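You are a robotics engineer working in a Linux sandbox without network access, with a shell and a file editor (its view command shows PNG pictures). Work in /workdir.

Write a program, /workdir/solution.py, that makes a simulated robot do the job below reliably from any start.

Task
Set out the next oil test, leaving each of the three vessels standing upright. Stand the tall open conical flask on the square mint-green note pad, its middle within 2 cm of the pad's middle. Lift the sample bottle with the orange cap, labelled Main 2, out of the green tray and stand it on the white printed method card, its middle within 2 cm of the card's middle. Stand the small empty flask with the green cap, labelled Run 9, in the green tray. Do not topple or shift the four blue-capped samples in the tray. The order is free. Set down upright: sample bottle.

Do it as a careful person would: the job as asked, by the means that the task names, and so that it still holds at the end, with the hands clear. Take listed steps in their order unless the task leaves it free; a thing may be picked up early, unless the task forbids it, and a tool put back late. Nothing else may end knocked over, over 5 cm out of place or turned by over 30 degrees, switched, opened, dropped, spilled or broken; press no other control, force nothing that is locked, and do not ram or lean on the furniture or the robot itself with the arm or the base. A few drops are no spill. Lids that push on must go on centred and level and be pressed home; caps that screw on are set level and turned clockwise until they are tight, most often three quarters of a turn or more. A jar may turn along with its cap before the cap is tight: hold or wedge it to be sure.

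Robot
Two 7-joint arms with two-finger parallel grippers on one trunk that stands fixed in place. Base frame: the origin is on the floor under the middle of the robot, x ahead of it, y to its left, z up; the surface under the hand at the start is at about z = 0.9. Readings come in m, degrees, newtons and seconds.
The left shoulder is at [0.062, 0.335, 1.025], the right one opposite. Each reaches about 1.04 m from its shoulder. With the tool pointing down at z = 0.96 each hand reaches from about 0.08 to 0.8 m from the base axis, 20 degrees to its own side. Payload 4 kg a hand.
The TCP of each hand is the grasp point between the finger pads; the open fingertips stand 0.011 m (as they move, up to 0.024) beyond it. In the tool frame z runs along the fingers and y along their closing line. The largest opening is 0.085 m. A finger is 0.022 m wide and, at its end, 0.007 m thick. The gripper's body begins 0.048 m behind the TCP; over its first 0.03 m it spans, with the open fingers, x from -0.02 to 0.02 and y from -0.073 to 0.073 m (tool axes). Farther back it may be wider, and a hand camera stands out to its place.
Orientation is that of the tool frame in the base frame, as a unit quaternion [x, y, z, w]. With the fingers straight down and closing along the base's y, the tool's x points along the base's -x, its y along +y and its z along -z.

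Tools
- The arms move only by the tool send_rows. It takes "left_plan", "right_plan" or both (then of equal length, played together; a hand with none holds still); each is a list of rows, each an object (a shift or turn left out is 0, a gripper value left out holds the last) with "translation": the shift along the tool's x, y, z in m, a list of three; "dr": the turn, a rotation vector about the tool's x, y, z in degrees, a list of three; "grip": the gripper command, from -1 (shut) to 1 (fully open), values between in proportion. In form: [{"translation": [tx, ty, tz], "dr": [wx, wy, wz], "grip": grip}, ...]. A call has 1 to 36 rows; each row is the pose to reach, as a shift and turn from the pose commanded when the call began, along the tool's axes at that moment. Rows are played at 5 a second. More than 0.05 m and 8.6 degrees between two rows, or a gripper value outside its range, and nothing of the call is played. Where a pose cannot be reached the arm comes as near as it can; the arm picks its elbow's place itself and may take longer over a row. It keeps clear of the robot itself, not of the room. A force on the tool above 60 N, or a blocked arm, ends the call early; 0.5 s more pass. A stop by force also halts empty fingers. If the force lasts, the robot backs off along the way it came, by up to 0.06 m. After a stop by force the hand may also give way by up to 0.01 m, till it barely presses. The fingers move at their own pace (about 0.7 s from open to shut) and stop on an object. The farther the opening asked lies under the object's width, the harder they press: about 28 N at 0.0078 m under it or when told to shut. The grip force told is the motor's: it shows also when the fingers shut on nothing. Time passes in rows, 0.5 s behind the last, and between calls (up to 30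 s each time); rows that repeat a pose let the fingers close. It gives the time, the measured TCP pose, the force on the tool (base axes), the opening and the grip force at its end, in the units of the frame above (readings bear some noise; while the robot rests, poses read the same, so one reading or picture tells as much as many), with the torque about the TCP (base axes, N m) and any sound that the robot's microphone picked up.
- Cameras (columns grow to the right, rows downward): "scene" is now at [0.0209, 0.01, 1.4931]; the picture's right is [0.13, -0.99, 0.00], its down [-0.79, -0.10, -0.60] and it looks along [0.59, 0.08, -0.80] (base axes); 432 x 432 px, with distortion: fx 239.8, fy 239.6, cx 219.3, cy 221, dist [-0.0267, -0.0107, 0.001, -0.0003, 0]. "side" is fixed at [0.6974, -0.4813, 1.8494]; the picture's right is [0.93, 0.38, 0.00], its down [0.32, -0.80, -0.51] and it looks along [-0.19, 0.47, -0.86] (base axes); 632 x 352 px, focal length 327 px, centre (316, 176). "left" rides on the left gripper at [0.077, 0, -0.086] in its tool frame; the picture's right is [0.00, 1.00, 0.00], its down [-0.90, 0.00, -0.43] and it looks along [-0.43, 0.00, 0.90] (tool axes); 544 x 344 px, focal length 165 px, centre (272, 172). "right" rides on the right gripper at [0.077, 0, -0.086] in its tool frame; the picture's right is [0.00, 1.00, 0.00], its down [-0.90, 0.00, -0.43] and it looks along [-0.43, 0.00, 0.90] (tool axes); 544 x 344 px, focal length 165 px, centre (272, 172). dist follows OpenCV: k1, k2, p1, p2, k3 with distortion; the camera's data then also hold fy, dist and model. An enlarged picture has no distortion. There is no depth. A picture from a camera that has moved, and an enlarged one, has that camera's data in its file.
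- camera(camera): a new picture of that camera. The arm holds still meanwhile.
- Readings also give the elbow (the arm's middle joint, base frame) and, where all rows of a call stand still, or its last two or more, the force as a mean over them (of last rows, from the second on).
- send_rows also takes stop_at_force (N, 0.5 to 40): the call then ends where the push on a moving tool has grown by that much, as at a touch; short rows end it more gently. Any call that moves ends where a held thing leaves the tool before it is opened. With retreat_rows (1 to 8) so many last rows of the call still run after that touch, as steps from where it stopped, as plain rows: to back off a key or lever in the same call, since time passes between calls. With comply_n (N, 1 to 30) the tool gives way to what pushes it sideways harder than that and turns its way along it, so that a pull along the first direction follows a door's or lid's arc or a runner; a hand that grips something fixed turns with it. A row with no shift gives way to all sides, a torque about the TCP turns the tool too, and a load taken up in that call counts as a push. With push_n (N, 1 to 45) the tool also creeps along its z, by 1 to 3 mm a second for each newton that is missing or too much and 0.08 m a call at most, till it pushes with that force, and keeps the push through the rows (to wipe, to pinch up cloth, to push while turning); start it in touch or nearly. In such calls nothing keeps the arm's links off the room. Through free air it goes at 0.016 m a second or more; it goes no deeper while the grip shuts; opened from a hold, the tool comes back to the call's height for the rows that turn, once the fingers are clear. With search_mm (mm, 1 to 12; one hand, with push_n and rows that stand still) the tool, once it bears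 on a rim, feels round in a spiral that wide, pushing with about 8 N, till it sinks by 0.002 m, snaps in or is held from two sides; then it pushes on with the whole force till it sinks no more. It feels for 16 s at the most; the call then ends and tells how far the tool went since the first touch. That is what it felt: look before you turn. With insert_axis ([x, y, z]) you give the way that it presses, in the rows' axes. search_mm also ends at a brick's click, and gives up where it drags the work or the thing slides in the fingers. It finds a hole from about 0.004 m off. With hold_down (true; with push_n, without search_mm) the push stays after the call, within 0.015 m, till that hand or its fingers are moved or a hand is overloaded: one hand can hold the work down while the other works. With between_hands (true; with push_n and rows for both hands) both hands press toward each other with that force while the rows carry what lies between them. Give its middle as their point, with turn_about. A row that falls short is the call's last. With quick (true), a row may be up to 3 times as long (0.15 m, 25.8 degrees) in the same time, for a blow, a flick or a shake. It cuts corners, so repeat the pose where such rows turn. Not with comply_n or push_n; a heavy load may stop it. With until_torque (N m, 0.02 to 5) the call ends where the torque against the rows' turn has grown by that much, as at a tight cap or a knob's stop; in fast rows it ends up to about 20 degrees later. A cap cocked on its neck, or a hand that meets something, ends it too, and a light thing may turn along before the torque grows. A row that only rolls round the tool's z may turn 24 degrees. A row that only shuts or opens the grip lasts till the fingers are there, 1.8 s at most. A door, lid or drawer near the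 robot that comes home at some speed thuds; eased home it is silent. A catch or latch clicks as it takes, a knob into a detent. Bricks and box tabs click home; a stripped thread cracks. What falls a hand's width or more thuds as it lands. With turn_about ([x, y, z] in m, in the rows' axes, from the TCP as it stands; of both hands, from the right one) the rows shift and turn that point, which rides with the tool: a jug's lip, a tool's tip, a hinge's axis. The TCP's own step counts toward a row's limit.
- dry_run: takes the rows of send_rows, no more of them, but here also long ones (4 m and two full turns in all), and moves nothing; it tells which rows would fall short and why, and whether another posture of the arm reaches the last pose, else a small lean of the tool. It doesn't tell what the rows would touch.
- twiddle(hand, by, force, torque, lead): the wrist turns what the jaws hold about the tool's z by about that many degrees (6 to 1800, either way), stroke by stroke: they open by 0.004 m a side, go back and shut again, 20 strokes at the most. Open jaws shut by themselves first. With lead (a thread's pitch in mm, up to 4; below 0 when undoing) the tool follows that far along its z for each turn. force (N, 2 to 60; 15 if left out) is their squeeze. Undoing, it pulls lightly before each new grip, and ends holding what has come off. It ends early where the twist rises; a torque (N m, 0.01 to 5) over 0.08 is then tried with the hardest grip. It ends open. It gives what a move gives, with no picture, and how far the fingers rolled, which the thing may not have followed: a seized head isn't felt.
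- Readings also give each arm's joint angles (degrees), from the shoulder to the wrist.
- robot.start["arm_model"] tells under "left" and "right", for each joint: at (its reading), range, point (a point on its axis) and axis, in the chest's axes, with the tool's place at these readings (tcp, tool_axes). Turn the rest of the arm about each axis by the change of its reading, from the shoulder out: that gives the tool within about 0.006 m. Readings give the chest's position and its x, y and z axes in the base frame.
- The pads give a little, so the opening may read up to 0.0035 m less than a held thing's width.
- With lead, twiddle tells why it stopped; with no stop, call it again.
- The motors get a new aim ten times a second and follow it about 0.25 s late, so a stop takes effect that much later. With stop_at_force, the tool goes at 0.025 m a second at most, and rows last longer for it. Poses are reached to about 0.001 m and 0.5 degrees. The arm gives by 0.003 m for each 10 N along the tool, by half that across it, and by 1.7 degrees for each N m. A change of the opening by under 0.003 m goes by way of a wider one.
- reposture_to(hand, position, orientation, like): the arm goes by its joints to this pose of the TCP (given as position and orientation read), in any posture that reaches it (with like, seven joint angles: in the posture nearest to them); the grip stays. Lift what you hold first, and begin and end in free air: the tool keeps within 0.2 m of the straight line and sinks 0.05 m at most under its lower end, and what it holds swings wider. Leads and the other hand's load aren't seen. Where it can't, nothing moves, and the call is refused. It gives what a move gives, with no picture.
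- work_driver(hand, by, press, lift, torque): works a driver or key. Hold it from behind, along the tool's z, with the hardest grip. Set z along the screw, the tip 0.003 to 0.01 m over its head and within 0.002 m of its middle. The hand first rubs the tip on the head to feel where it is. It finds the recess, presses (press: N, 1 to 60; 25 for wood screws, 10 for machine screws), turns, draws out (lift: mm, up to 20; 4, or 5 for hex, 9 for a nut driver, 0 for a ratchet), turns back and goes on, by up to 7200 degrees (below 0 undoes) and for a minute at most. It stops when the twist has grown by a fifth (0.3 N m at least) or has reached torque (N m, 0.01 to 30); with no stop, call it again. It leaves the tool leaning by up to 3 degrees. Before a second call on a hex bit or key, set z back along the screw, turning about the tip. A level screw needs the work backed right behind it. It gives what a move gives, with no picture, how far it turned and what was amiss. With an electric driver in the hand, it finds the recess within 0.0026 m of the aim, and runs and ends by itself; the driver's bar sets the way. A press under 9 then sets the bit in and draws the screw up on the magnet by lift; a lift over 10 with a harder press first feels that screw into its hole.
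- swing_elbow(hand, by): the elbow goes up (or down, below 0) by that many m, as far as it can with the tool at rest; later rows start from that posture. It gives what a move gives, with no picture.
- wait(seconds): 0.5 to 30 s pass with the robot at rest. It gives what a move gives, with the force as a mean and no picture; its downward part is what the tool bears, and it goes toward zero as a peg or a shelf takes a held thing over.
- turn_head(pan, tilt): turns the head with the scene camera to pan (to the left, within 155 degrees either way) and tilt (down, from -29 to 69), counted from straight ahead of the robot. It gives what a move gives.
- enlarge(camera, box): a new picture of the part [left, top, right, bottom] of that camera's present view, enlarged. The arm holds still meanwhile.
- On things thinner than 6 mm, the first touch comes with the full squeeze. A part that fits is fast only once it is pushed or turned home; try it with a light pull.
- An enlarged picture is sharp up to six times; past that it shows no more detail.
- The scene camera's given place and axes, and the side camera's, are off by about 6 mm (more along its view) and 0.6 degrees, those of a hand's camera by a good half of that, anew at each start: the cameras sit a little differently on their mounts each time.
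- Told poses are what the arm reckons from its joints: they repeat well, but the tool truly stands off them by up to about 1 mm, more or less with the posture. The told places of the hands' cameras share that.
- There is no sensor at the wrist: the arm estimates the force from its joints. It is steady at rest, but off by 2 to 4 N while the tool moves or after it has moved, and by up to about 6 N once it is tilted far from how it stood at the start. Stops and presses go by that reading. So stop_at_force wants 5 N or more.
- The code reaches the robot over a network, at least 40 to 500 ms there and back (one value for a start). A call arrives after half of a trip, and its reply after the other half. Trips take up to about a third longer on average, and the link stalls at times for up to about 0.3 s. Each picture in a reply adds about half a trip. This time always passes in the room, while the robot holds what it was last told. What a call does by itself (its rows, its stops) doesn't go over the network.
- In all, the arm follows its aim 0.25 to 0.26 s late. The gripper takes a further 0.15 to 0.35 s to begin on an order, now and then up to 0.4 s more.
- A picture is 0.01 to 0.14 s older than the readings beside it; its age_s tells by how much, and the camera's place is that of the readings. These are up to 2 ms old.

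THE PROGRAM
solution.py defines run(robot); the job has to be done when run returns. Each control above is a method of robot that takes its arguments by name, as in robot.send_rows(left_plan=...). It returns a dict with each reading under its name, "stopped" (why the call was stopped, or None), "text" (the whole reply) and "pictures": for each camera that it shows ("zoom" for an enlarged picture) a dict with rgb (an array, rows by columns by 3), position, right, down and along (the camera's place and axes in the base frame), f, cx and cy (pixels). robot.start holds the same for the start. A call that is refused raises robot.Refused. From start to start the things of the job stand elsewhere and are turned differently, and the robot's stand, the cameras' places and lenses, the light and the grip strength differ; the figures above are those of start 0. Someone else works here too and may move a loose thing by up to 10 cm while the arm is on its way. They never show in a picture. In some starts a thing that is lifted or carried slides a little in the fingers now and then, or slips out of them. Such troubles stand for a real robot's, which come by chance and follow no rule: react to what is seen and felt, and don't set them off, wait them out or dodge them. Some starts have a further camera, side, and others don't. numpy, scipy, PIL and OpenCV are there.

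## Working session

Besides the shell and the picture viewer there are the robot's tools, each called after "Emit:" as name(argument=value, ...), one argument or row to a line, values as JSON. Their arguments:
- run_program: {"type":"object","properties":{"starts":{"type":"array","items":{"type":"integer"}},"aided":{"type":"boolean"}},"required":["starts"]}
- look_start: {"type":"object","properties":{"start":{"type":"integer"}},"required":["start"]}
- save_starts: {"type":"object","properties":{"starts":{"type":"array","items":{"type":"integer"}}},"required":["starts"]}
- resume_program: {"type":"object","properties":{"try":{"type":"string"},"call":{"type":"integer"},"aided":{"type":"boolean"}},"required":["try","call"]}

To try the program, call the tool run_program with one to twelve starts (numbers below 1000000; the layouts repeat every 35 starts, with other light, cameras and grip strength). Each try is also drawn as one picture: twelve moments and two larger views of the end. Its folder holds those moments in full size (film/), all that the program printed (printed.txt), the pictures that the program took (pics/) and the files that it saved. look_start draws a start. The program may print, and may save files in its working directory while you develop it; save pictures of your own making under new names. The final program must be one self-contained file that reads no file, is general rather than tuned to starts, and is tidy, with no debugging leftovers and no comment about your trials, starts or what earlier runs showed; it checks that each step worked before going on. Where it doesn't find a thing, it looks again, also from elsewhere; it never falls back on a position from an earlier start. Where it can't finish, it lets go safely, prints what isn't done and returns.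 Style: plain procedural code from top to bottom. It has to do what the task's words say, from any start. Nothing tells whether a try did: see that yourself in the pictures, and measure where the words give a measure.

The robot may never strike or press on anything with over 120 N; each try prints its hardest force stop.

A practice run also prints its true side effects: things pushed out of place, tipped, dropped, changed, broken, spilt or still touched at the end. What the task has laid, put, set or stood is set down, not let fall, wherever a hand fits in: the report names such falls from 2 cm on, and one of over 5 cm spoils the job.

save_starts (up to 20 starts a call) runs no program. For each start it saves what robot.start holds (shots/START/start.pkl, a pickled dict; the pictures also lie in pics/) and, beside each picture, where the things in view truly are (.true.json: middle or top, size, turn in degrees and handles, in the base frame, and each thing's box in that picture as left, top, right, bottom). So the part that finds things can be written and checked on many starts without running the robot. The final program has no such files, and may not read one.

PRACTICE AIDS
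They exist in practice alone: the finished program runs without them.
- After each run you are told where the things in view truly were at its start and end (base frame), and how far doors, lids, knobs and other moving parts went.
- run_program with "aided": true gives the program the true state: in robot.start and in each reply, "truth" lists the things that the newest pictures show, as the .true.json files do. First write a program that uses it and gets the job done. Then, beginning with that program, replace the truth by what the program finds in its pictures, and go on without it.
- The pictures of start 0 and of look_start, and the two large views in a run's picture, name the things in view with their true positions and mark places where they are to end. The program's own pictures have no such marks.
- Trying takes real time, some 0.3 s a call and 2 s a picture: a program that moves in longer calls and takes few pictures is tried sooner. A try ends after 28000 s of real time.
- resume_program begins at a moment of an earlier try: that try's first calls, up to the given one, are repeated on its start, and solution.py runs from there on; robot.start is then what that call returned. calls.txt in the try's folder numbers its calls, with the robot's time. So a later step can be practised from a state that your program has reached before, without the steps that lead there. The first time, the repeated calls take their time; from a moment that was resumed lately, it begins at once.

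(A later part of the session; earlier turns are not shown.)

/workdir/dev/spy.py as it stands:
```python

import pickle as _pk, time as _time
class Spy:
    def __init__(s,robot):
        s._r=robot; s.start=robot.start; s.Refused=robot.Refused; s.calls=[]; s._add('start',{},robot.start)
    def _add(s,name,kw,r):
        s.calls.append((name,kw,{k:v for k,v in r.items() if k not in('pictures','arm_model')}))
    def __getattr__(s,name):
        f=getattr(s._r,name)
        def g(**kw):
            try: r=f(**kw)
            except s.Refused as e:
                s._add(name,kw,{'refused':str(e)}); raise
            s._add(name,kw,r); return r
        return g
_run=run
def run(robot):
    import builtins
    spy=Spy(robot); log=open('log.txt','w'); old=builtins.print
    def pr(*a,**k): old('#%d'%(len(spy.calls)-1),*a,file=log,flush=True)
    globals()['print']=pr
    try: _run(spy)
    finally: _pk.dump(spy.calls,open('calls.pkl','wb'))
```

```bash
cd /workdir/dev; cat mk.sh; wc -l p_*.py; cat p_const.py; cat p_see.py
```

```text
#!/bin/sh
cd /workdir/dev
cat p_const.py p_see.py p_act.py > prog.py
if [ "$1" = final ]; then cp prog.py ../solution.py; else cat prog.py trace.py $1 spy.py > ../solution.py; fi
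python -m pyflakes prog.py 2>/dev/null || python -m py_compile prog.py
  436 p_act.py
   72 p_const.py
  293 p_see.py
  801 total
"""Sets out the oil test: sample bottle onto the card, small flask into the tray, conical flask onto the pad."""
import cv2
import numpy as np
from scipy.optimize import least_squares
from scipy.spatial.transform import Rotation

# Heights in the base frame, and sizes, in metres.
BENCH = 0.900
TRAY_FLOOR = BENCH + 0.003
TRAY_RIM = BENCH + 0.037
PAD_TOP = BENCH + 0.008
PAD_HALF = 0.038
CARD_HALF = (0.0625, 0.044)
TRAY_FLOOR_HALF = 0.096
UP = np.array([0.0, 0.0, 1.0])

# height: foot to top; radius and depth: of the cap or neck; foot: radius of the body; grasp: how far under its top
# the vessel is held; opening: the grip command that clears it; lift: the least height at which it is carried.
VESSELS = {
    "sample bottle": dict(hand="right", goal="card", colour="orange", height=0.081, radius=0.0195, depth=0.026,
                          foot=0.0245, grasp=0.011, opening=0.4, lift=0.06),
    "small flask": dict(hand="right", goal="tray", colour="green", height=0.094, radius=0.0155, depth=0.019,
                        foot=0.030, grasp=0.011, opening=0.25, lift=0.06),
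    "conical flask": dict(hand="left", goal="pad", colour=None, height=0.144, radius=0.0185, depth=0.040,
                          foot=0.042, grasp=0.029, opening=0.8, lift=0.045),
}

# level: the height at which a goal shows; stand: the height of a vessel's foot on it; size: from middle to corner.
GOALS = {
    "card": dict(level=BENCH, stand=BENCH, size=0.06),
    "tray": dict(level=TRAY_RIM, stand=TRAY_FLOOR, size=0.17),
    "pad": dict(level=PAD_TOP, stand=PAD_TOP, size=0.055),
}

# Hue range in degrees, least saturation and least value, after white balance.
COLOURS = {
    "orange": (15, 48, 0.50, 0.18),
    "green": (114, 142, 0.38, 0.10),
    "tray": (80, 112, 0.28, 0.08),
    "mint": (135, 180, 0.15, 0.15),
    "mint under glass": (90, 190, 0.07, 0.12),
    "blue": (216, 255, 0.28, 0.10),
}

# ready and rest: place, heading and lean of the tool; joints: an elbow-out posture for the ready pose; lean: the
# least one used; turns: headings to try, counted from the line out of the shoulder; lookouts: bench points to search
# round, chosen so that the hand stays clear of the tall apparatus at the back left.
HANDS = {
    "left": dict(shoulder=(0.062, 0.335, 1.025), ready=((0.33, 0.30, 1.19), 240, 0), rest=((0.33, 0.30, 1.19), 240, 0),
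                 joints=[-80, 19, -113, 84, 18, 103, 90], lean=0, turns=(-110, -20, -65, 0),
                 lookouts=[(0.35, 0.26), (0.35, 0.08), (0.35, 0.42), (0.35, -0.10), (0.43, 0.18), (0.26, 0.18)]),
    "right": dict(shoulder=(0.062, -0.335, 1.025), ready=((0.54, -0.30, 1.19), 10, 25), rest=((0.40, -0.52, 1.18), 0, 15),
                  joints=[-56, 23, -88, 78, 31, 76, -18], lean=25, turns=range(0, 130, 10),
                  lookouts=[(0.66, -0.24), (0.42, -0.24), (0.84, -0.24), (0.46, -0.06), (0.55, -0.42)]),
}
WRIST = 0.3194          # from the wrist's centre to the TCP
REACH = (0.31, 0.728)   # least and greatest distance from the shoulder to the wrist's centre
VIEW_HEIGHT = 1.16      # of the TCP while the hand looks at the bench
GRASP_DEPTH = 0.010     # how far beyond the TCP a vessel's axis is held
CLEARANCE = 0.028       # under a carried vessel; enough for a slide in the fingers
NARROW = 0.02           # how far round its likely place a closer look seeks a thing
TOLERANCE = 0.011       # between a vessel's middle and that of its card or pad

NOW = {}    # the newest readings
SEEN = {}   # where each thing was last seen
HOLD = {}   # how the vessel in the hand is held, and where it came from


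class Trouble(Exception):
    """A step did not work."""


# ---------------------------------------------------------------- geometry

def circle(count):
    angles = np.arange(count) * 2 * np.pi / count
    return np.stack([np.cos(angles), np.sin(angles), np.zeros(count)], -1)


def turned(points, yaw):
    return Rotation.from_rotvec(yaw * UP).apply(points)


def apart(a, b):
    """Level distance between two points."""
    return float(np.hypot(a[0] - b[0], a[1] - b[1]))


def wall_gap(point, tray):
    """How far inside the walls of the tray, given as (x, y, yaw), a point is."""
    return TRAY_FLOOR_HALF - np.abs(turned(np.r_[point[:2] - tray[:2], 0], -tray[2])).max()


def cylinder(top, radius, depth):
    rim = circle(40) * radius + top
    return np.vstack([rim, rim - depth * UP])


def tray_shape(tray):
    """The tray's rim, with two bowed sides and round corners, and its foot."""
    quarter = np.array([[0.127, 0.0], [0.126, 0.04], [0.124, 0.075], [0.120, 0.105], [0.116, 0.117],
                        [0.108, 0.124], [0.097, 0.127], [0.095, 0.11]])
    quarter = np.c_[quarter, [TRAY_RIM] * 7 + [BENCH]]
    corners = np.vstack([quarter * [x, y, 1] for x in (1, -1) for y in (1, -1)])
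    return turned(corners, tray[2]) + [tray[0], tray[1], 0]


def pad_shape(pad):
    corners = turned(circle(4) * PAD_HALF * np.sqrt(2), pad[2]) + [pad[0], pad[1], BENCH]
    return np.vstack([corners, corners + (PAD_TOP - BENCH) * UP])


# ---------------------------------------------------------------- pictures

def project(pic, points):
    """Pixel indices (column, row) of points in the base frame."""
    d = np.asarray(points, float) - pic["position"]
    depth = np.maximum(d @ pic["along"], 1e-3)
    x, y = d @ pic["right"] / depth, d @ pic["down"] / depth
    if pic.get("dist") is not None:
        k1, k2, p1, p2, k3 = pic["dist"]
        r2 = np.minimum(x * x + y * y, 2.5)
        gain = 1 + r2 * (k1 + r2 * (k2 + r2 * k3))
        x, y = (x * gain + 2 * p1 * x * y + p2 * (r2 + 2 * x * x),
                y * gain + 2 * p2 * x * y + p1 * (r2 + 2 * y * y))
    return np.stack([pic["cx"] - 0.5 + pic["f"] * x, pic["cy"] - 0.5 + pic.get("fy", pic["f"]) * y], -1)


def point_at_height(pic, pixel, z):
    """Roughly where a pixel's ray comes down to the height z, or None."""
    ray = (pic["along"] + pic["right"] * (pixel[0] + 0.5 - pic["cx"]) / pic["f"]
           + pic["down"] * (pixel[1] + 0.5 - pic["cy"]) / pic["f"])
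    if ray[2] > -0.2 or pic["position"][2] < z + 0.02:
        return None
    return pic["position"] + ray * (z - pic["position"][2]) / ray[2]


def pixel_size(pic, point):
    return max((np.asarray(point) - pic["position"]) @ pic["along"], 0.02) / pic["f"]


def white_of(rgb):
    """The colour cast of a picture, from its bright, nearly grey pixels."""
    pixels = rgb[::2, ::2].reshape(-1, 3).astype(float)
    high, low = pixels.max(1), pixels.min(1)
    grey = pixels[(high < 245) & (low > 70) & (high - low < 0.33 * high)]
    if len(grey) < 200:
        return np.ones(3)
    return np.median(grey / grey.mean(1, keepdims=True), 0)


def balanced(pic):
    """The picture without its colour cast; glare stays white."""
    return np.float32(np.minimum(pic["rgb"] * (pic["white"].max() / pic["white"]), 255))


def plan_view(pic, middle, half, step):
    """The level square round a point as seen from above: its colours, where it is in view, and its points."""
    ticks = np.arange(-round(half / step), round(half / step) + 1) * step
    grid = np.asarray(middle) + np.stack(np.broadcast_arrays(-ticks[:, None], -ticks[None, :], 0.0), -1)
    pixels = np.float32(project(pic, grid))
    rgb = cv2.GaussianBlur(balanced(pic), (0, 0), max(0.4, 0.45 * step / pixel_size(pic, middle)))
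    rgb = np.maximum(cv2.remap(rgb, pixels[..., 0], pixels[..., 1], cv2.INTER_CUBIC), 0)
    rows, columns = pic["rgb"].shape[:2]
    return rgb, ((pixels > 2) & (pixels < [columns - 3, rows - 3])).all(-1), grid


def patches(pic, colour, solid):
    """Outline pixels of each patch of a colour, the largest first: solid ones only, or with their gaps closed."""
    rgb = cv2.GaussianBlur(balanced(pic) / 255, (0, 0), 0.7)
    hue, saturation, value = cv2.split(cv2.cvtColor(rgb, cv2.COLOR_RGB2HSV))
    low, high, least_saturation, least_value = COLOURS[colour]
    mask = np.uint8((hue > low) & (hue < high) & (saturation > least_saturation) & (value > least_value))
    speck = 5 if pic["f"] > 400 else 3
    mask = cv2.morphologyEx(mask, cv2.MORPH_OPEN, cv2.getStructuringElement(cv2.MORPH_ELLIPSE, (speck, speck)))
    if not solid:
        mask = cv2.morphologyEx(mask, cv2.MORPH_CLOSE, np.ones((2 * int(pic["f"] / 70) + 3,) * 2, np.uint8))
    outlines = cv2.findContours(mask, cv2.RETR_EXTERNAL, cv2.CHAIN_APPROX_NONE)[0]
    outlines = sorted((o[:, 0] for o in outlines if len(o) > 10), key=cv2.contourArea, reverse=True)[:14]
    return [o for o in outlines if not solid or mask[cv2.fillPoly(np.zeros_like(mask), [o], 1) > 0].mean() > 0.8]


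def overhang(pic, outline, corners):
    """By how many pixels a solid's silhouette stands out over an outline, in 32 directions."""
    directions = circle(32)[:, :2].T
    return (project(pic, corners) @ directions).max(0) - (outline @ directions).max(0) - 0.3


def fit_outline(pic, outline, shape, guess):
    """Moves a solid, shape(values) -> corners, till its silhouette is the outline; gives values and misses in m."""
    scale = pixel_size(pic, shape(guess).mean(0))
    hull = cv2.convexHull(outline)[:, 0]

    def misses(values):
        return overhang(pic, hull, shape(values)) * scale

    values = least_squares(misses, guess, x_scale=0.01, max_nfev=12).x
    values = least_squares(misses, values, loss="cauchy", f_scale=max(0.0007, scale), x_scale=0.01, max_nfev=20).x
    return values, np.abs(misses(values))


# ---------------------------------------------------------------- finding things in a picture

def find_caps(pic, colour, vessel, z, free_height=False):
    """(middle of the top, miss) of each upright cap of this colour and size at the height z, the best first."""
    def shape(values):
        return cylinder(np.r_[values, z][:3], vessel["radius"], vessel["depth"])

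    found = []
    for outline in patches(pic, colour, solid=True):
        guess = point_at_height(pic, outline.mean(0), z - vessel["depth"] / 2)
        if guess is None:
            continue
        scale = pixel_size(pic, guess)
        area = cv2.contourArea(cv2.convexHull(outline)) * scale ** 2
        if 0.4 < area / (np.pi * vessel["radius"] ** 2) < 4:
            values, misses = fit_outline(pic, outline, shape, guess if free_height else guess[:2])
            if np.percentile(misses, 70) < 0.003 + 0.8 * scale:
                found.append((np.r_[values, z][:3], np.percentile(misses, 70)))
    return sorted(found, key=lambda item: item[1])


def find_samples(pic, tray):
    """(top, vessel of the same build) of each blue-capped sample in the tray."""
    found = [(miss, top, vessel) for vessel in (VESSELS["sample bottle"], VESSELS["small flask"])
             for top, miss in find_caps(pic, "blue", vessel, TRAY_FLOOR + vessel["height"])]
    samples = []
    for _, top, vessel in sorted(found, key=lambda item: item[0]):
        if wall_gap(top, tray) > -0.01 and all(apart(top, other) > 0.03 for other, _ in samples):
            samples.append((top, vessel))
    return samples


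def find_square(pic, thing, colours, shape, slack):
    """(x, y, yaw) of the tray or the pad, or None. Where it was last seen, a part of its outline is enough."""
    outlines = [outline for colour in colours for outline in patches(pic, colour, solid=False)[:3]]
    for outline in outlines:
        guess = point_at_height(pic, cv2.minAreaRect(outline)[0], GOALS[thing]["level"])
        if guess is None:
            continue
        fits = [fit_outline(pic, outline, shape, np.r_[guess[:2], yaw]) for yaw in np.radians([0, 30, 60, 90, 135])]
        place, misses = min(fits, key=lambda fit: np.minimum(fit[1], 0.01).mean())
        if np.percentile(misses, 70) < slack + 1.5 * pixel_size(pic, guess):
            return place
    if thing in SEEN:
        corners = shape(SEEN[thing])
        for outline in outlines:
            if np.percentile(np.abs(overhang(pic, outline, corners)), 30) * pixel_size(pic, corners.mean(0)) < slack:
                return SEEN[thing]
    return None


def card_print(step, degrees):
    """The card's border, heading and three lines of print as a square picture of ink, and the area that it covers."""
    half = round(0.08 / step) * 4
    across, down = np.meshgrid(*[np.arange(-half - 1.5, half + 2) * step / 4] * 2)
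    c, s = np.cos(np.radians(degrees)), np.sin(np.radians(degrees))
    u, v = c * across + s * down, c * down - s * across
    edge = np.maximum(np.abs(u) - CARD_HALF[0], np.abs(v) - CARD_HALF[1])
    ink = 1.2 * (np.abs(edge) < 0.0007)
    for left, right, line, size in ((-0.053, 0.0185, -0.022, 0.005), (-0.046, 0.056, 0.0003, 0.002),
                                    (-0.046, 0.0285, 0.0148, 0.0023), (-0.046, 0.0555, 0.029, 0.0022)):
        ink += (u > left) & (u < right) & (np.abs(v - line) < size)
    size = (half // 2 + 1,) * 2
    ink = cv2.GaussianBlur(cv2.resize(np.float32(ink), size, interpolation=cv2.INTER_AREA), (0, 0), 0.0012 / step)
    area = cv2.resize(np.float32(edge < 0.003), size, interpolation=cv2.INTER_NEAREST)
    return ink * area, area


def ink_map(pic, middle, half, step):
    """Fine dark marks on the bench, where they could show (not in glare or under a thing), and the map's points."""
    bottle = VESSELS["sample bottle"]
    pic = dict(pic, rgb=pic["rgb"].copy())
    for top, _ in find_caps(pic, "orange", bottle, BENCH + bottle["height"]):
        body = cylinder(top - 0.02 * UP, bottle["foot"] + 0.002, bottle["height"] - 0.02)
        cv2.fillConvexPoly(pic["rgb"], cv2.convexHull(np.int32(project(pic, body))), 0)
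    rgb, inside, grid = plan_view(pic, middle, half, step / 4)
    grey = rgb.mean(-1)
    paper = cv2.morphologyEx(grey, cv2.MORPH_CLOSE, np.ones((9, 9), np.uint8))
    soft = cv2.blur(rgb, (5, 5))
    plain = inside & (paper > 70) & (soft.max(-1) - soft.min(-1) < 0.25 * soft.max(-1))
    glare = cv2.erode(rgb.min(-1), np.ones((5, 5), np.uint8)) > 249
    shown = cv2.erode(np.float32(plain), np.ones((9, 9), np.uint8)) * ~glare
    ink = np.float32(np.clip((paper - grey) / (paper + 10) - 0.02, 0, 0.12)) * shown
    ink = cv2.GaussianBlur(ink, (0, 0), 0.0015 * 4 / step) * shown
    return ink[::4, ::4].copy(), shown[::4, ::4].copy(), grid[::4, ::4]


def find_card(pic, middle, half):
    """(middle, likeness) of the best match for the method card's print within half of a point."""
    step = 0.002
    ink, shown, grid = ink_map(pic, middle, half + 0.08, step)

    def match(degrees):
        marks, area = card_print(step, degrees)
        count, ink_sum, ink_squares, mark_sum, mark_squares, both = (
            cv2.matchTemplate(image, pattern, cv2.TM_CCORR) for image, pattern in
            ((shown, area), (ink, area), (ink ** 2, area), (shown, marks), (shown, marks ** 2), (ink, marks)))
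        count = np.maximum(count, 1)
        spread = np.maximum(ink_squares - ink_sum ** 2 / count, 0) + count * 0.002 ** 2
        spread *= np.maximum(mark_squares - mark_sum ** 2 / count, 1)
        likeness = (both - ink_sum * mark_sum / count) / np.sqrt(spread) * (count / area.sum()) ** 0.3
        row, column = np.unravel_index(likeness.argmax(), likeness.shape)
        return likeness.max(), degrees, grid[row + len(marks) // 2, column + len(marks) // 2]

    rough = max((match(degrees) for degrees in range(0, 360, 4)), key=lambda item: item[0])
    likeness, _, place = max((match(rough[1] + more) for more in range(-2, 3)), key=lambda item: item[0])
    return place, float(likeness)


def find_rims(pic, middle, half, count=1):
    """(middle, score) of the likeliest glass rims within half of a point, at that point's height.

    The score, from 0 to 1, tells how much of a ring of the conical flask's size is lined by edges that run along it.
    """
    step = 0.0005
    reach = round(0.02 / step)
    rgb, inside, grid = plan_view(pic, middle, half + reach * step, step)
    shade = np.log(cv2.GaussianBlur(rgb.mean(-1), (0, 0), 0.7) + 25)
    slope = (cv2.Sobel(shade, cv2.CV_32F, 1, 0) + 1j * cv2.Sobel(shade, cv2.CV_32F, 0, 1)) / 8
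    faint = 0.03 * min(1.0, step / pixel_size(pic, middle) + 0.2)
    lines = slope ** 2 / (np.abs(slope) ** 2 + faint ** 2) * inside
    ticks = np.arange(-reach, reach + 1) * step
    offset = ticks[None, :] + 1j * ticks[:, None]
    band = np.exp(-((np.abs(offset) - 0.0171) / 0.0022) ** 4)
    ring = band * np.exp(2j * np.angle(offset)) / band.sum()
    scores = sum(cv2.matchTemplate(np.float32(part(lines)), np.float32(part(ring)), cv2.TM_CCORR)
                 for part in (np.real, np.imag))
    grid = grid[reach:-reach, reach:-reach]
    found = []
    for _ in range(count):
        row, column = np.unravel_index(scores.argmax(), scores.shape)
        found.append((grid[row, column], float(scores[row, column])))
        scores[np.linalg.norm(grid - grid[row, column], axis=-1) < NARROW] = -1
    return found


def find(pic, thing, middle, half):
    """Places within half of a point where a picture shows a thing; a wide search also gives doubtful ones."""
    wide = half > NARROW
    if thing == "tray":
        found = [find_square(pic, thing, ["tray"], tray_shape, 0.007)]
    elif thing == "pad":
        found = [find_square(pic, thing, ["mint", "mint under glass"], pad_shape, 0.003)]
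    elif thing == "card":
        place, likeness = find_card(pic, middle, half)
        unmoved = thing in SEEN and apart(place, SEEN[thing]) < 0.005
        found = [place] if likeness > (0.35 if wide or unmoved else 0.6) else []
    elif thing == "conical flask":
        found = [top for top, score in find_rims(pic, middle, half, 3) if score > (0.2 if wide else 0.42)]
    else:
        found = [top for top, _ in find_caps(pic, VESSELS[thing]["colour"], VESSELS[thing], middle[2])]
    return [place for place in found if place is not None and apart(place, middle) < 1.5 * half]


def find_sag(pic, name, top):
    """How far under that point the top of the held vessel shows, or None."""
    vessel = VESSELS[name]
    if vessel["colour"]:
        caps = find_caps(pic, vessel["colour"], vessel, top[2], free_height=True)
        return next((top[2] - cap[2] for cap, _ in caps if apart(cap, top) < 0.02), None)
    score, sag = max((find_rims(pic, top - sag * UP, 0.002)[0][1], sag) for sag in np.arange(-0.01, 0.045, 0.002))
    return sag if score > 0.3 else None
```

```bash
cd /workdir/dev; cat p_act.py; cat trace.py spy.py
```

```text
# ---------------------------------------------------------------- moving the arms

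def pose(hand):
    return np.array(NOW[hand + "_position"], float), Rotation.from_quat(NOW[hand + "_orientation"])


def facing(heading, lean):
    """The tool's orientation with its camera on the side of heading and its fingers leaning that way from plumb."""
    return Rotation.from_euler("ZYZ", [heading, 180 - lean, 180], degrees=True)


def follow(robot, hand, poses, grip=None, step=0.03, **options):
    """Takes the tool through (position, orientation) pairs on straight lines; returns why it stopped, or None."""
    path = [pose(hand)]
    for position, tool in poses:
        shift, turn = position - path[-1][0], (path[-1][1].inv() * tool).as_rotvec()
        count = int(np.ceil(max(1, np.linalg.norm(shift) / step, np.degrees(np.linalg.norm(turn)) / 7)))
        path += [(path[-1][0] + shift * share, path[-1][1] * Rotation.from_rotvec(turn * share))
                 for share in np.arange(1, count + 1) / count]
    for first in range(1, len(path), 36):
        origin, axes = pose(hand)
        rows = [{"translation": axes.inv().apply(position - origin).tolist(),
                 "dr": (axes.inv() * tool).as_rotvec(degrees=True).tolist()} for position, tool in path[first:first + 36]]
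        if grip is not None:
            rows[0]["grip"] = grip
        NOW.update(robot.send_rows(**{hand + "_plan": rows}, **options))
        if NOW["stopped"]:
            break
    return NOW["stopped"]


def move(robot, hand, poses, **options):
    """Follows the poses and makes sure that the tool got to the last one."""
    stopped = follow(robot, hand, poses, **options)
    position, tool = pose(hand)
    if np.linalg.norm(position - poses[-1][0]) > 0.012 or (tool.inv() * poses[-1][1]).magnitude() > np.radians(4):
        raise Trouble(f"the {hand} hand fell short: {stopped}")


def set_grip(robot, hand, grip):
    NOW.update(robot.send_rows(**{hand + "_plan": [{"grip": grip}]}))


def get_ready(robot, hand):
    """Raises the empty hand and brings the arm into its elbow-out posture."""
    place, heading, lean = HANDS[hand]["ready"]
    position, tool = pose(hand)
    follow(robot, hand, [(np.r_[position[:2], max(position[2], 1.09)], tool),
                         (np.r_[min(position[0], place[0] + 0.07), position[1], place[2]], tool)])
    try:
        NOW.update(robot.reposture_to(hand=hand, position=list(place), like=HANDS[hand]["joints"],
                                      orientation=facing(heading, lean).as_quat().tolist()))
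    except robot.Refused:
        follow(robot, hand, [(np.array(place), facing(heading, lean))])


def rest(robot, hand):
    """Takes the empty hand out of the way."""
    place, heading, lean = HANDS[hand]["rest"]
    if np.linalg.norm(pose(hand)[0] - place) > 0.02:
        follow(robot, hand, [(np.array(place), facing(heading, lean))], grip=1)


def tools_for(hand, lean, points, back, spare=0.0):
    """Orientations of this lean in which the arm can hold its TCP back from each of the points, the handiest first."""
    shoulder = np.array(HANDS[hand]["shoulder"])
    outward = np.degrees(np.arctan2(points[0][1] - shoulder[1], points[0][0] - shoulder[0]))
    tools = []
    for turn in HANDS[hand]["turns"]:
        tool = facing(outward + turn, lean)
        spans = np.linalg.norm(np.array(points) - (back + WRIST) * tool.apply(UP) - shoulder, axis=1)
        if REACH[0] < spans.min() and spans.max() < REACH[1] - spare:
            tools.append(tool)
    return tools


# ---------------------------------------------------------------- looking

def close_up(robot, camera, middle, half):
    """An enlarged picture of the level square round a point."""
    whole = dict(robot.camera(camera=camera)["pictures"][camera])
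    whole["white"] = white_of(whole["rgb"])
    corners = project(whole, middle + half * circle(12))
    limits = whole["rgb"].shape[1::-1]
    low, high = np.clip(corners.min(0) - 5, 0, limits), np.clip(corners.max(0) + 5, 0, limits)
    if (high - low).min() < 16:
        return whole
    box = np.r_[low, high].astype(int).tolist()
    return dict(robot.enlarge(camera=camera, box=box)["pictures"]["zoom"], white=whole["white"])


def top_at(name, place):
    """The middle of a vessel's top when it stands at a place."""
    ground = BENCH
    if "tray" in SEEN and wall_gap(place, SEEN["tray"]) > 0:
        ground = TRAY_FLOOR
    elif "pad" in SEEN and apart(place, SEEN["pad"]) < PAD_HALF:
        ground = PAD_TOP
    return np.r_[place[:2], ground + VESSELS[name]["height"]]


def look(robot, camera, thing, near, half):
    """Where a camera sees a thing within half of a place, or None; what a wide look shows, a narrow one confirms."""
    if thing in GOALS:
        middle, size = np.r_[near[:2], GOALS[thing]["level"]], GOALS[thing]["size"]
    else:
        middle, size = top_at(thing, near), VESSELS[thing]["radius"] + 0.01
    for place in find(close_up(robot, camera, middle, half + size), thing, middle, half):
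        if half > NARROW:
            place = look(robot, camera, thing, place, NARROW)
        if place is not None:
            SEEN[thing] = place if thing in GOALS else top_at(thing, place)
            return SEEN[thing]
    return None


def view(robot, hand, place, attempt):
    """Points the empty hand at a place on the bench from well above; each attempt takes another side."""
    aim = np.r_[place[:2], BENCH]
    for lean in range(HANDS[hand]["lean"], 55):
        back = (VIEW_HEIGHT - BENCH) / np.cos(np.radians(lean))
        tools = tools_for(hand, lean, [aim], back, spare=0.015)[:3]
        if len(tools) > attempt % 3:
            tool = tools[attempt % 3]
            move(robot, hand, [(aim - back * tool.apply(UP), tool)], grip=1)
            return
    raise Trouble("its place is out of reach")


def glimpse(robot, thing):
    """Seeks a coloured thing that is not known yet with the head's camera."""
    if thing not in SEEN and thing not in ("card", "conical flask"):
        look(robot, "scene", thing, (0.55, 0.0), 0.5)


def locate(robot, hand, thing, attempt):
    """Finds a thing with the hand's camera: where it was last seen, else from one lookout after another."""
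    glimpse(robot, thing)
    aims = list(np.roll(HANDS[hand]["lookouts"], -attempt, axis=0))
    if thing in SEEN:
        aims.insert(0, SEEN[thing])
    for aim in aims:
        view(robot, hand, aim, attempt)
        if look(robot, hand, thing, aim, 0.13) is None:
            continue
        if thing in GOALS and apart(SEEN[thing], aim) > 0.05:
            view(robot, hand, SEEN[thing], attempt)
            look(robot, hand, thing, SEEN[thing], NARROW)
        return SEEN[thing]
    raise Trouble(f"the {thing} is not to be seen")


def survey_tray(robot, attempt):
    """Finds the tray, the four blue-capped samples in it, and the sample bottle if that is there too."""
    tray = locate(robot, "right", "tray", attempt)
    pic = close_up(robot, "right", np.r_[tray[:2], TRAY_RIM + 0.04], 0.13)
    samples = find_samples(pic, tray)
    if len(samples) < 4:
        raise Trouble("not all of the blue-capped samples are to be seen")
    SEEN["samples"] = samples
    for top in find(pic, "sample bottle", top_at("sample bottle", tray), 0.12)[:1]:
        SEEN["sample bottle"] = top_at("sample bottle", top)


def neighbours(name):
    """(top, vessel) of every other vessel that has been seen."""
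    return SEEN.get("samples", []) + [(SEEN[other], VESSELS[other]) for other in VESSELS if other != name and other in SEEN]


def room_at(name, place):
    """The gap that a vessel standing at a place leaves to the nearest other one."""
    gaps = [apart(place, top) - vessel["foot"] for top, vessel in neighbours(name)]
    return min(gaps, default=1.0) - VESSELS[name]["foot"]


def free_spot(name):
    """The place in the tray where a vessel keeps farthest from the walls and from the others."""
    tray = SEEN["tray"]
    ticks = np.arange(-0.066, 0.067, 0.002)
    places = turned([(x, y, 0) for x in ticks for y in ticks], tray[2])[:, :2] + tray[:2]
    spot = max(places, key=lambda place: min(room_at(name, place), wall_gap(place, tray) - VESSELS[name]["foot"] + 0.003))
    if room_at(name, spot) < 0.005:
        raise Trouble("there is no room in the tray")
    return spot


def inspect_goal(robot, name, attempt):
    """Looks at a vessel's goal. Returns where its top has to go, or None if it stands there."""
    hand, goal = VESSELS[name]["hand"], VESSELS[name]["goal"]
    if goal == "tray" or (goal == "card" and "samples" not in SEEN):
        survey_tray(robot, attempt)
    if goal == "tray":
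        top = look(robot, hand, name, SEEN["tray"], 0.1)
        return None if top is not None and wall_gap(top, SEEN["tray"]) > 0 else top_at(name, free_spot(name))
    place = locate(robot, hand, goal, attempt)
    top = look(robot, hand, name, place, NARROW)
    return None if top is not None and apart(top, place) < TOLERANCE else top_at(name, place)


# ---------------------------------------------------------------- handling the vessels

def carry_path(name, start, goal):
    """Places for a vessel's top on its way: low, yet well clear of the tray and of the other vessels."""
    vessel = VESSELS[name]
    path = np.linspace(start, goal, int(apart(start, goal) / 0.015) + 2)
    obstacles = [(top, other["radius"]) for top, other in neighbours(name)]
    if "tray" in SEEN:
        obstacles.append((np.r_[SEEN["tray"][:2], TRAY_RIM], GOALS["tray"]["size"]))
    feet = np.full(len(path), BENCH + vessel["lift"])
    for top, radius in obstacles:
        gaps = np.linalg.norm(path[:, :2] - top[:2], axis=1) - radius - vessel["foot"] - 0.012
        feet = np.maximum(feet, top[2] + CLEARANCE - 3 * np.maximum(gaps, 0))
    path[:, 2] = feet + vessel["height"]
    return path


def grasp_tools(name, lean, tops, spare=0.0):
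    """Orientations in which the hand can hold a vessel with its top at each of these places."""
    vessel = VESSELS[name]
    return tools_for(vessel["hand"], lean, np.array(tops) - vessel["grasp"] * UP, GRASP_DEPTH, spare)


def least_lean(name, top, goal):
    """The hand keeps one lean from pick to set-down, so that the vessel stays upright: the least that reaches."""
    path = carry_path(name, top, goal)
    for lean in range(HANDS[VESSELS[name]["hand"]]["lean"], 56):
        if grasp_tools(name, lean, [top, path[0]], 0.008) and grasp_tools(name, lean, [goal, *path[:-6:-1]], 0.008):
            return lean
    raise Trouble("it or its goal is out of reach")


def approach(position, tool):
    """The poses that lead to a grasp: back from it, just over the vessel (twice, for two looks), and round it."""
    over = position + 0.045 * UP
    return [(over - 0.07 * tool.apply(UP), tool), (over, tool), (over, tool), (position, tool)]


def reach_for(robot, name, goal, attempt):
    """Brings the open fingers round a vessel, looking after each step and starting anew when it has been moved.

    Returns the hand's lean and the vessel's top as seen from above.
    """
    vessel = VESSELS[name]
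    hand = vessel["hand"]
    glimpse(robot, name)
    top = last = SEEN[name] if name in SEEN else locate(robot, hand, name, attempt)
    stage = 0
    for _ in range(24):
        if stage == 0:
            lean = least_lean(name, top, goal)
            tools = grasp_tools(name, lean, [top, carry_path(name, top, goal)[0]])[:3]
            tool = tools[attempt % len(tools)]
        poses = approach(top - vessel["grasp"] * UP - GRASP_DEPTH * tool.apply(UP), tool)
        guard = {"stop_at_force": 12} if stage == 3 else {}
        move(robot, hand, [poses[stage]], grip=vessel["opening"], **guard)
        seen = look(robot, hand, name, last, NARROW)
        if seen is not None and apart(seen, last) < (0.012, 0.006, 0.003, 0.007)[stage]:
            if stage == 3:
                return lean, top
            top, last, stage = seen if stage == 0 else top, seen, stage + 1
            continue
        if stage > 0:
            move(robot, hand, poses[stage - 1::-1])
        seen = look(robot, hand, name, last, 0.11)
        top = last = seen if seen is not None else locate(robot, hand, name, attempt)
        stage = 0
    raise Trouble("it does not stay in one place")


def holding(name):
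    vessel = VESSELS[name]
    return abs(NOW[vessel["hand"] + "_gripper_width"] - 2 * vessel["radius"]) < 0.007


def held_top(name):
    """Where the top of the held vessel is, unless it has slid."""
    position, tool = pose(VESSELS[name]["hand"])
    return position + tool.apply(HOLD["offset"])


def grasp(robot, name, lean, top):
    """Shuts the fingers on a vessel and notes how it sits in them: they have centred it along their closing line."""
    hand = VESSELS[name]["hand"]
    set_grip(robot, hand, -1)
    if not holding(name):
        raise Trouble("the fingers missed it")
    position, tool = pose(hand)
    pic = close_up(robot, hand, top, 0.045)
    closing = tool.apply([0, 1, 0])
    for seen in find(pic, name, top, 0.012)[:1]:
        top = top + closing * ((seen - top) @ closing)
    HOLD.update(source=top, lean=lean, offset=tool.inv().apply(top - position), level=find_sag(pic, name, top), sag=0.0)


def check_hold(robot, name):
    """Makes sure that the vessel is still in the hand, and sees how far it has slid; False if that doesn't show."""
    if not holding(name):
        raise Trouble("it slipped out of the fingers")
    top = held_top(name)
    sag = find_sag(close_up(robot, VESSELS[name]["hand"], top - 0.01 * UP, 0.045), name, top)
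    if sag is None or HOLD["level"] is None:
        return False
    HOLD["sag"] = max(0.0, sag - HOLD["level"])
    return True


def carry(robot, name, goal):
    """Carries the held vessel, upright, to just over a place."""
    hand = VESSELS[name]["hand"]
    path = carry_path(name, held_top(name), goal) + HOLD["sag"] * UP
    tool = pose(hand)[1]
    ends = grasp_tools(name, HOLD["lean"], [goal, *path[:-6:-1] - HOLD["sag"] * UP])
    if not ends:
        raise Trouble("its goal is out of reach")
    turn = (ends[0] * tool.inv()).as_rotvec() if apart(path[0], goal) > 0.03 else np.zeros(3)
    tools = [Rotation.from_rotvec(turn * share) * tool for share in np.linspace(0, 1, len(path))]
    follow(robot, hand, [(top - tool.apply(HOLD["offset"]), tool) for top, tool in zip(path, tools)], step=0.02)
    check_hold(robot, name)
    if apart(held_top(name), goal) > 0.006:
        raise Trouble(f"the {hand} hand fell short: {NOW['stopped']}")


def recheck_goal(robot, name, goal):
    """With the vessel held over its goal: that goal as it now lies."""
    hand, thing = VESSELS[name]["hand"], VESSELS[name]["goal"]
    if thing == "tray":
        tray = SEEN[thing]
        if look(robot, hand, thing, tray, NARROW) is None or apart(SEEN[thing], tray) > 0.015:
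            raise Trouble("the tray is no longer where it was")
        return goal
    for camera, error in ((hand, 0.005), ("scene", 0.035)):
        place = look(robot, camera, thing, goal, 0.1)
        if place is not None:
            return top_at(name, place) if apart(place, goal) > error else goal
    return goal


def lower(robot, name, goal):
    """Lowers the held vessel till it is felt to stand."""
    hand = VESSELS[name]["hand"]
    tool = pose(hand)[1]
    standing = goal - tool.apply(HOLD["offset"])
    for force in (6, 6, 7, 8, 10):
        before = pose(hand)[0][2]
        follow(robot, hand, [(standing - 0.008 * UP, tool)], stop_at_force=force)
        if not holding(name):
            raise Trouble("it slipped out of the fingers")
        height = pose(hand)[0][2]
        if height < standing[2] + 0.004:
            return
        if height > before - 0.002:
            break
    if height - standing[2] > (HOLD["sag"] + 0.012 if check_hold(robot, name) else 0.035):
        raise Trouble("something is under it")


def release(robot, name):
    """Opens the fingers and draws the hand up and back."""
    vessel = VESSELS[name]
    if HOLD:
        SEEN[name] = top_at(name, held_top(name))
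        HOLD.clear()
    set_grip(robot, vessel["hand"], vessel["opening"])
    position, tool = pose(vessel["hand"])
    if position[2] < BENCH + vessel["height"] + 0.05:
        follow(robot, vessel["hand"], approach(position, tool)[1::-1], step=0.02)


def transfer(robot, name, goal, attempt):
    """Picks a vessel up and stands it at its goal."""
    grasp(robot, name, *reach_for(robot, name, goal, attempt))
    carry(robot, name, HOLD["source"])
    if HOLD["sag"] > 0.009 and attempt < 2:
        raise Trouble("it slid in the fingers")
    for _ in range(3):
        carry(robot, name, goal)
        now = recheck_goal(robot, name, goal)
        if apart(now, goal) < 0.001:
            break
        goal = now
    lower(robot, name, goal)
    release(robot, name)


def let_go(robot, name):
    """After trouble: stands a vessel that is still held where it came from, and frees the hand."""
    hand = VESSELS[name]["hand"]
    if HOLD and holding(name):
        try:
            carry(robot, name, HOLD["source"])
            lower(robot, name, HOLD["source"])
        except Trouble:
            if holding(name):
                position, tool = pose(hand)
                drop = held_top(name)[2] - VESSELS[name]["height"] - BENCH
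                follow(robot, hand, [(position - drop * UP, tool)], stop_at_force=8)
    release(robot, name)


def set_out(robot, name):
    """Works on one vessel till it is seen standing at its goal; returns whether it is."""
    hand = VESSELS[name]["hand"]
    rest(robot, "left" if hand == "right" else "right")
    attempt = 0
    for rounds_left in range(6, -1, -1):
        try:
            goal = inspect_goal(robot, name, attempt)
            if goal is None:
                return True
            if rounds_left:
                transfer(robot, name, goal, attempt)
        except (Trouble, robot.Refused) as trouble:
            print(f"{name}: {trouble}")
            attempt += 1
            let_go(robot, name)
            if "fell short" in str(trouble):
                get_ready(robot, hand)
    return False


def run(robot):
    NOW.update(robot.start)
    SEEN.clear()
    HOLD.clear()
    for hand in HANDS:
        get_ready(robot, hand)
    NOW.update(robot.turn_head(pan=-5, tilt=48))
    for name in VESSELS:
        set_out(robot, name)
    undone = [name for name in reversed(VESSELS) if not set_out(robot, name)]
    for hand in HANDS:
        rest(robot, hand)
    for name in undone:
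        print(f"Not done: the {name} does not stand at the {VESSELS[name]['goal']}.")
    if not undone:
        print("All three vessels are set out.")

import functools as _ft
def _fmt(v):
    if isinstance(v,np.ndarray): return str(np.round(v,3).tolist()) if v.size<8 else f'<{v.shape}>'
    if isinstance(v,(float,np.floating)): return f'{v:.3f}'
    if isinstance(v,dict): return '{}'
    if isinstance(v,(list,tuple)): return '('+','.join(_fmt(x) for x in v[:4])+')'
    if isinstance(v,(str,int,bool)) or v is None: return str(v)
    return ''
def _trace(name,extra=None):
    f=globals()[name]
    def g(*a,**k):
        r=f(*a,**k)
        print(name,' '.join(_fmt(x) for x in a),'->',_fmt(r),extra(*a) if extra else '')
        return r
    globals()[name]=g
for _n in ('look','find_card','find_rims_','find_sag','least_lean','free_spot','inspect_goal','set_out','find_samples'):
    if _n in globals(): _trace(_n)
_fr=find_rims
def find_rims(pic,middle,half,count=1):
    r=_fr(pic,middle,half,count)
    if half>0.003: print('  rims',half,_fmt(r))
    return r
_fo=follow
def follow(robot,hand,poses,**k):
    r=_fo(robot,hand,poses,**k); p,R=pose(hand)
    print('  follow',hand,'t',NOW['t'],len(poses),_fmt(poses[-1][0]),'err',np.round((p-poses[-1][0])*1e3,1).tolist(),round((R.inv()*poses[-1][1]).magnitude()*57.3,1),(r or '')[:70],np.round(NOW[hand+'_joint angles']).astype(int).tolist(),'w',NOW[hand+'_gripper_width'])
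    return r

import pickle as _pk, time as _time
class Spy:
    def __init__(s,robot):
        s._r=robot; s.start=robot.start; s.Refused=robot.Refused; s.calls=[]; s._add('start',{},robot.start)
    def _add(s,name,kw,r):
        s.calls.append((name,kw,{k:v for k,v in r.items() if k not in('pictures','arm_model')}))
    def __getattr__(s,name):
        f=getattr(s._r,name)
        def g(**kw):
            try: r=f(**kw)
            except s.Refused as e:
                s._add(name,kw,{'refused':str(e)}); raise
            s._add(name,kw,r); return r
        return g
_run=run
def run(robot):
    import builtins
    spy=Spy(robot); log=open('log.txt','w'); old=builtins.print
    def pr(*a,**k): old('#%d'%(len(spy.calls)-1),*a,file=log,flush=True)
    globals()['print']=pr
    try: _run(spy)
    finally: _pk.dump(spy.calls,open('calls.pkl','wb'))
```

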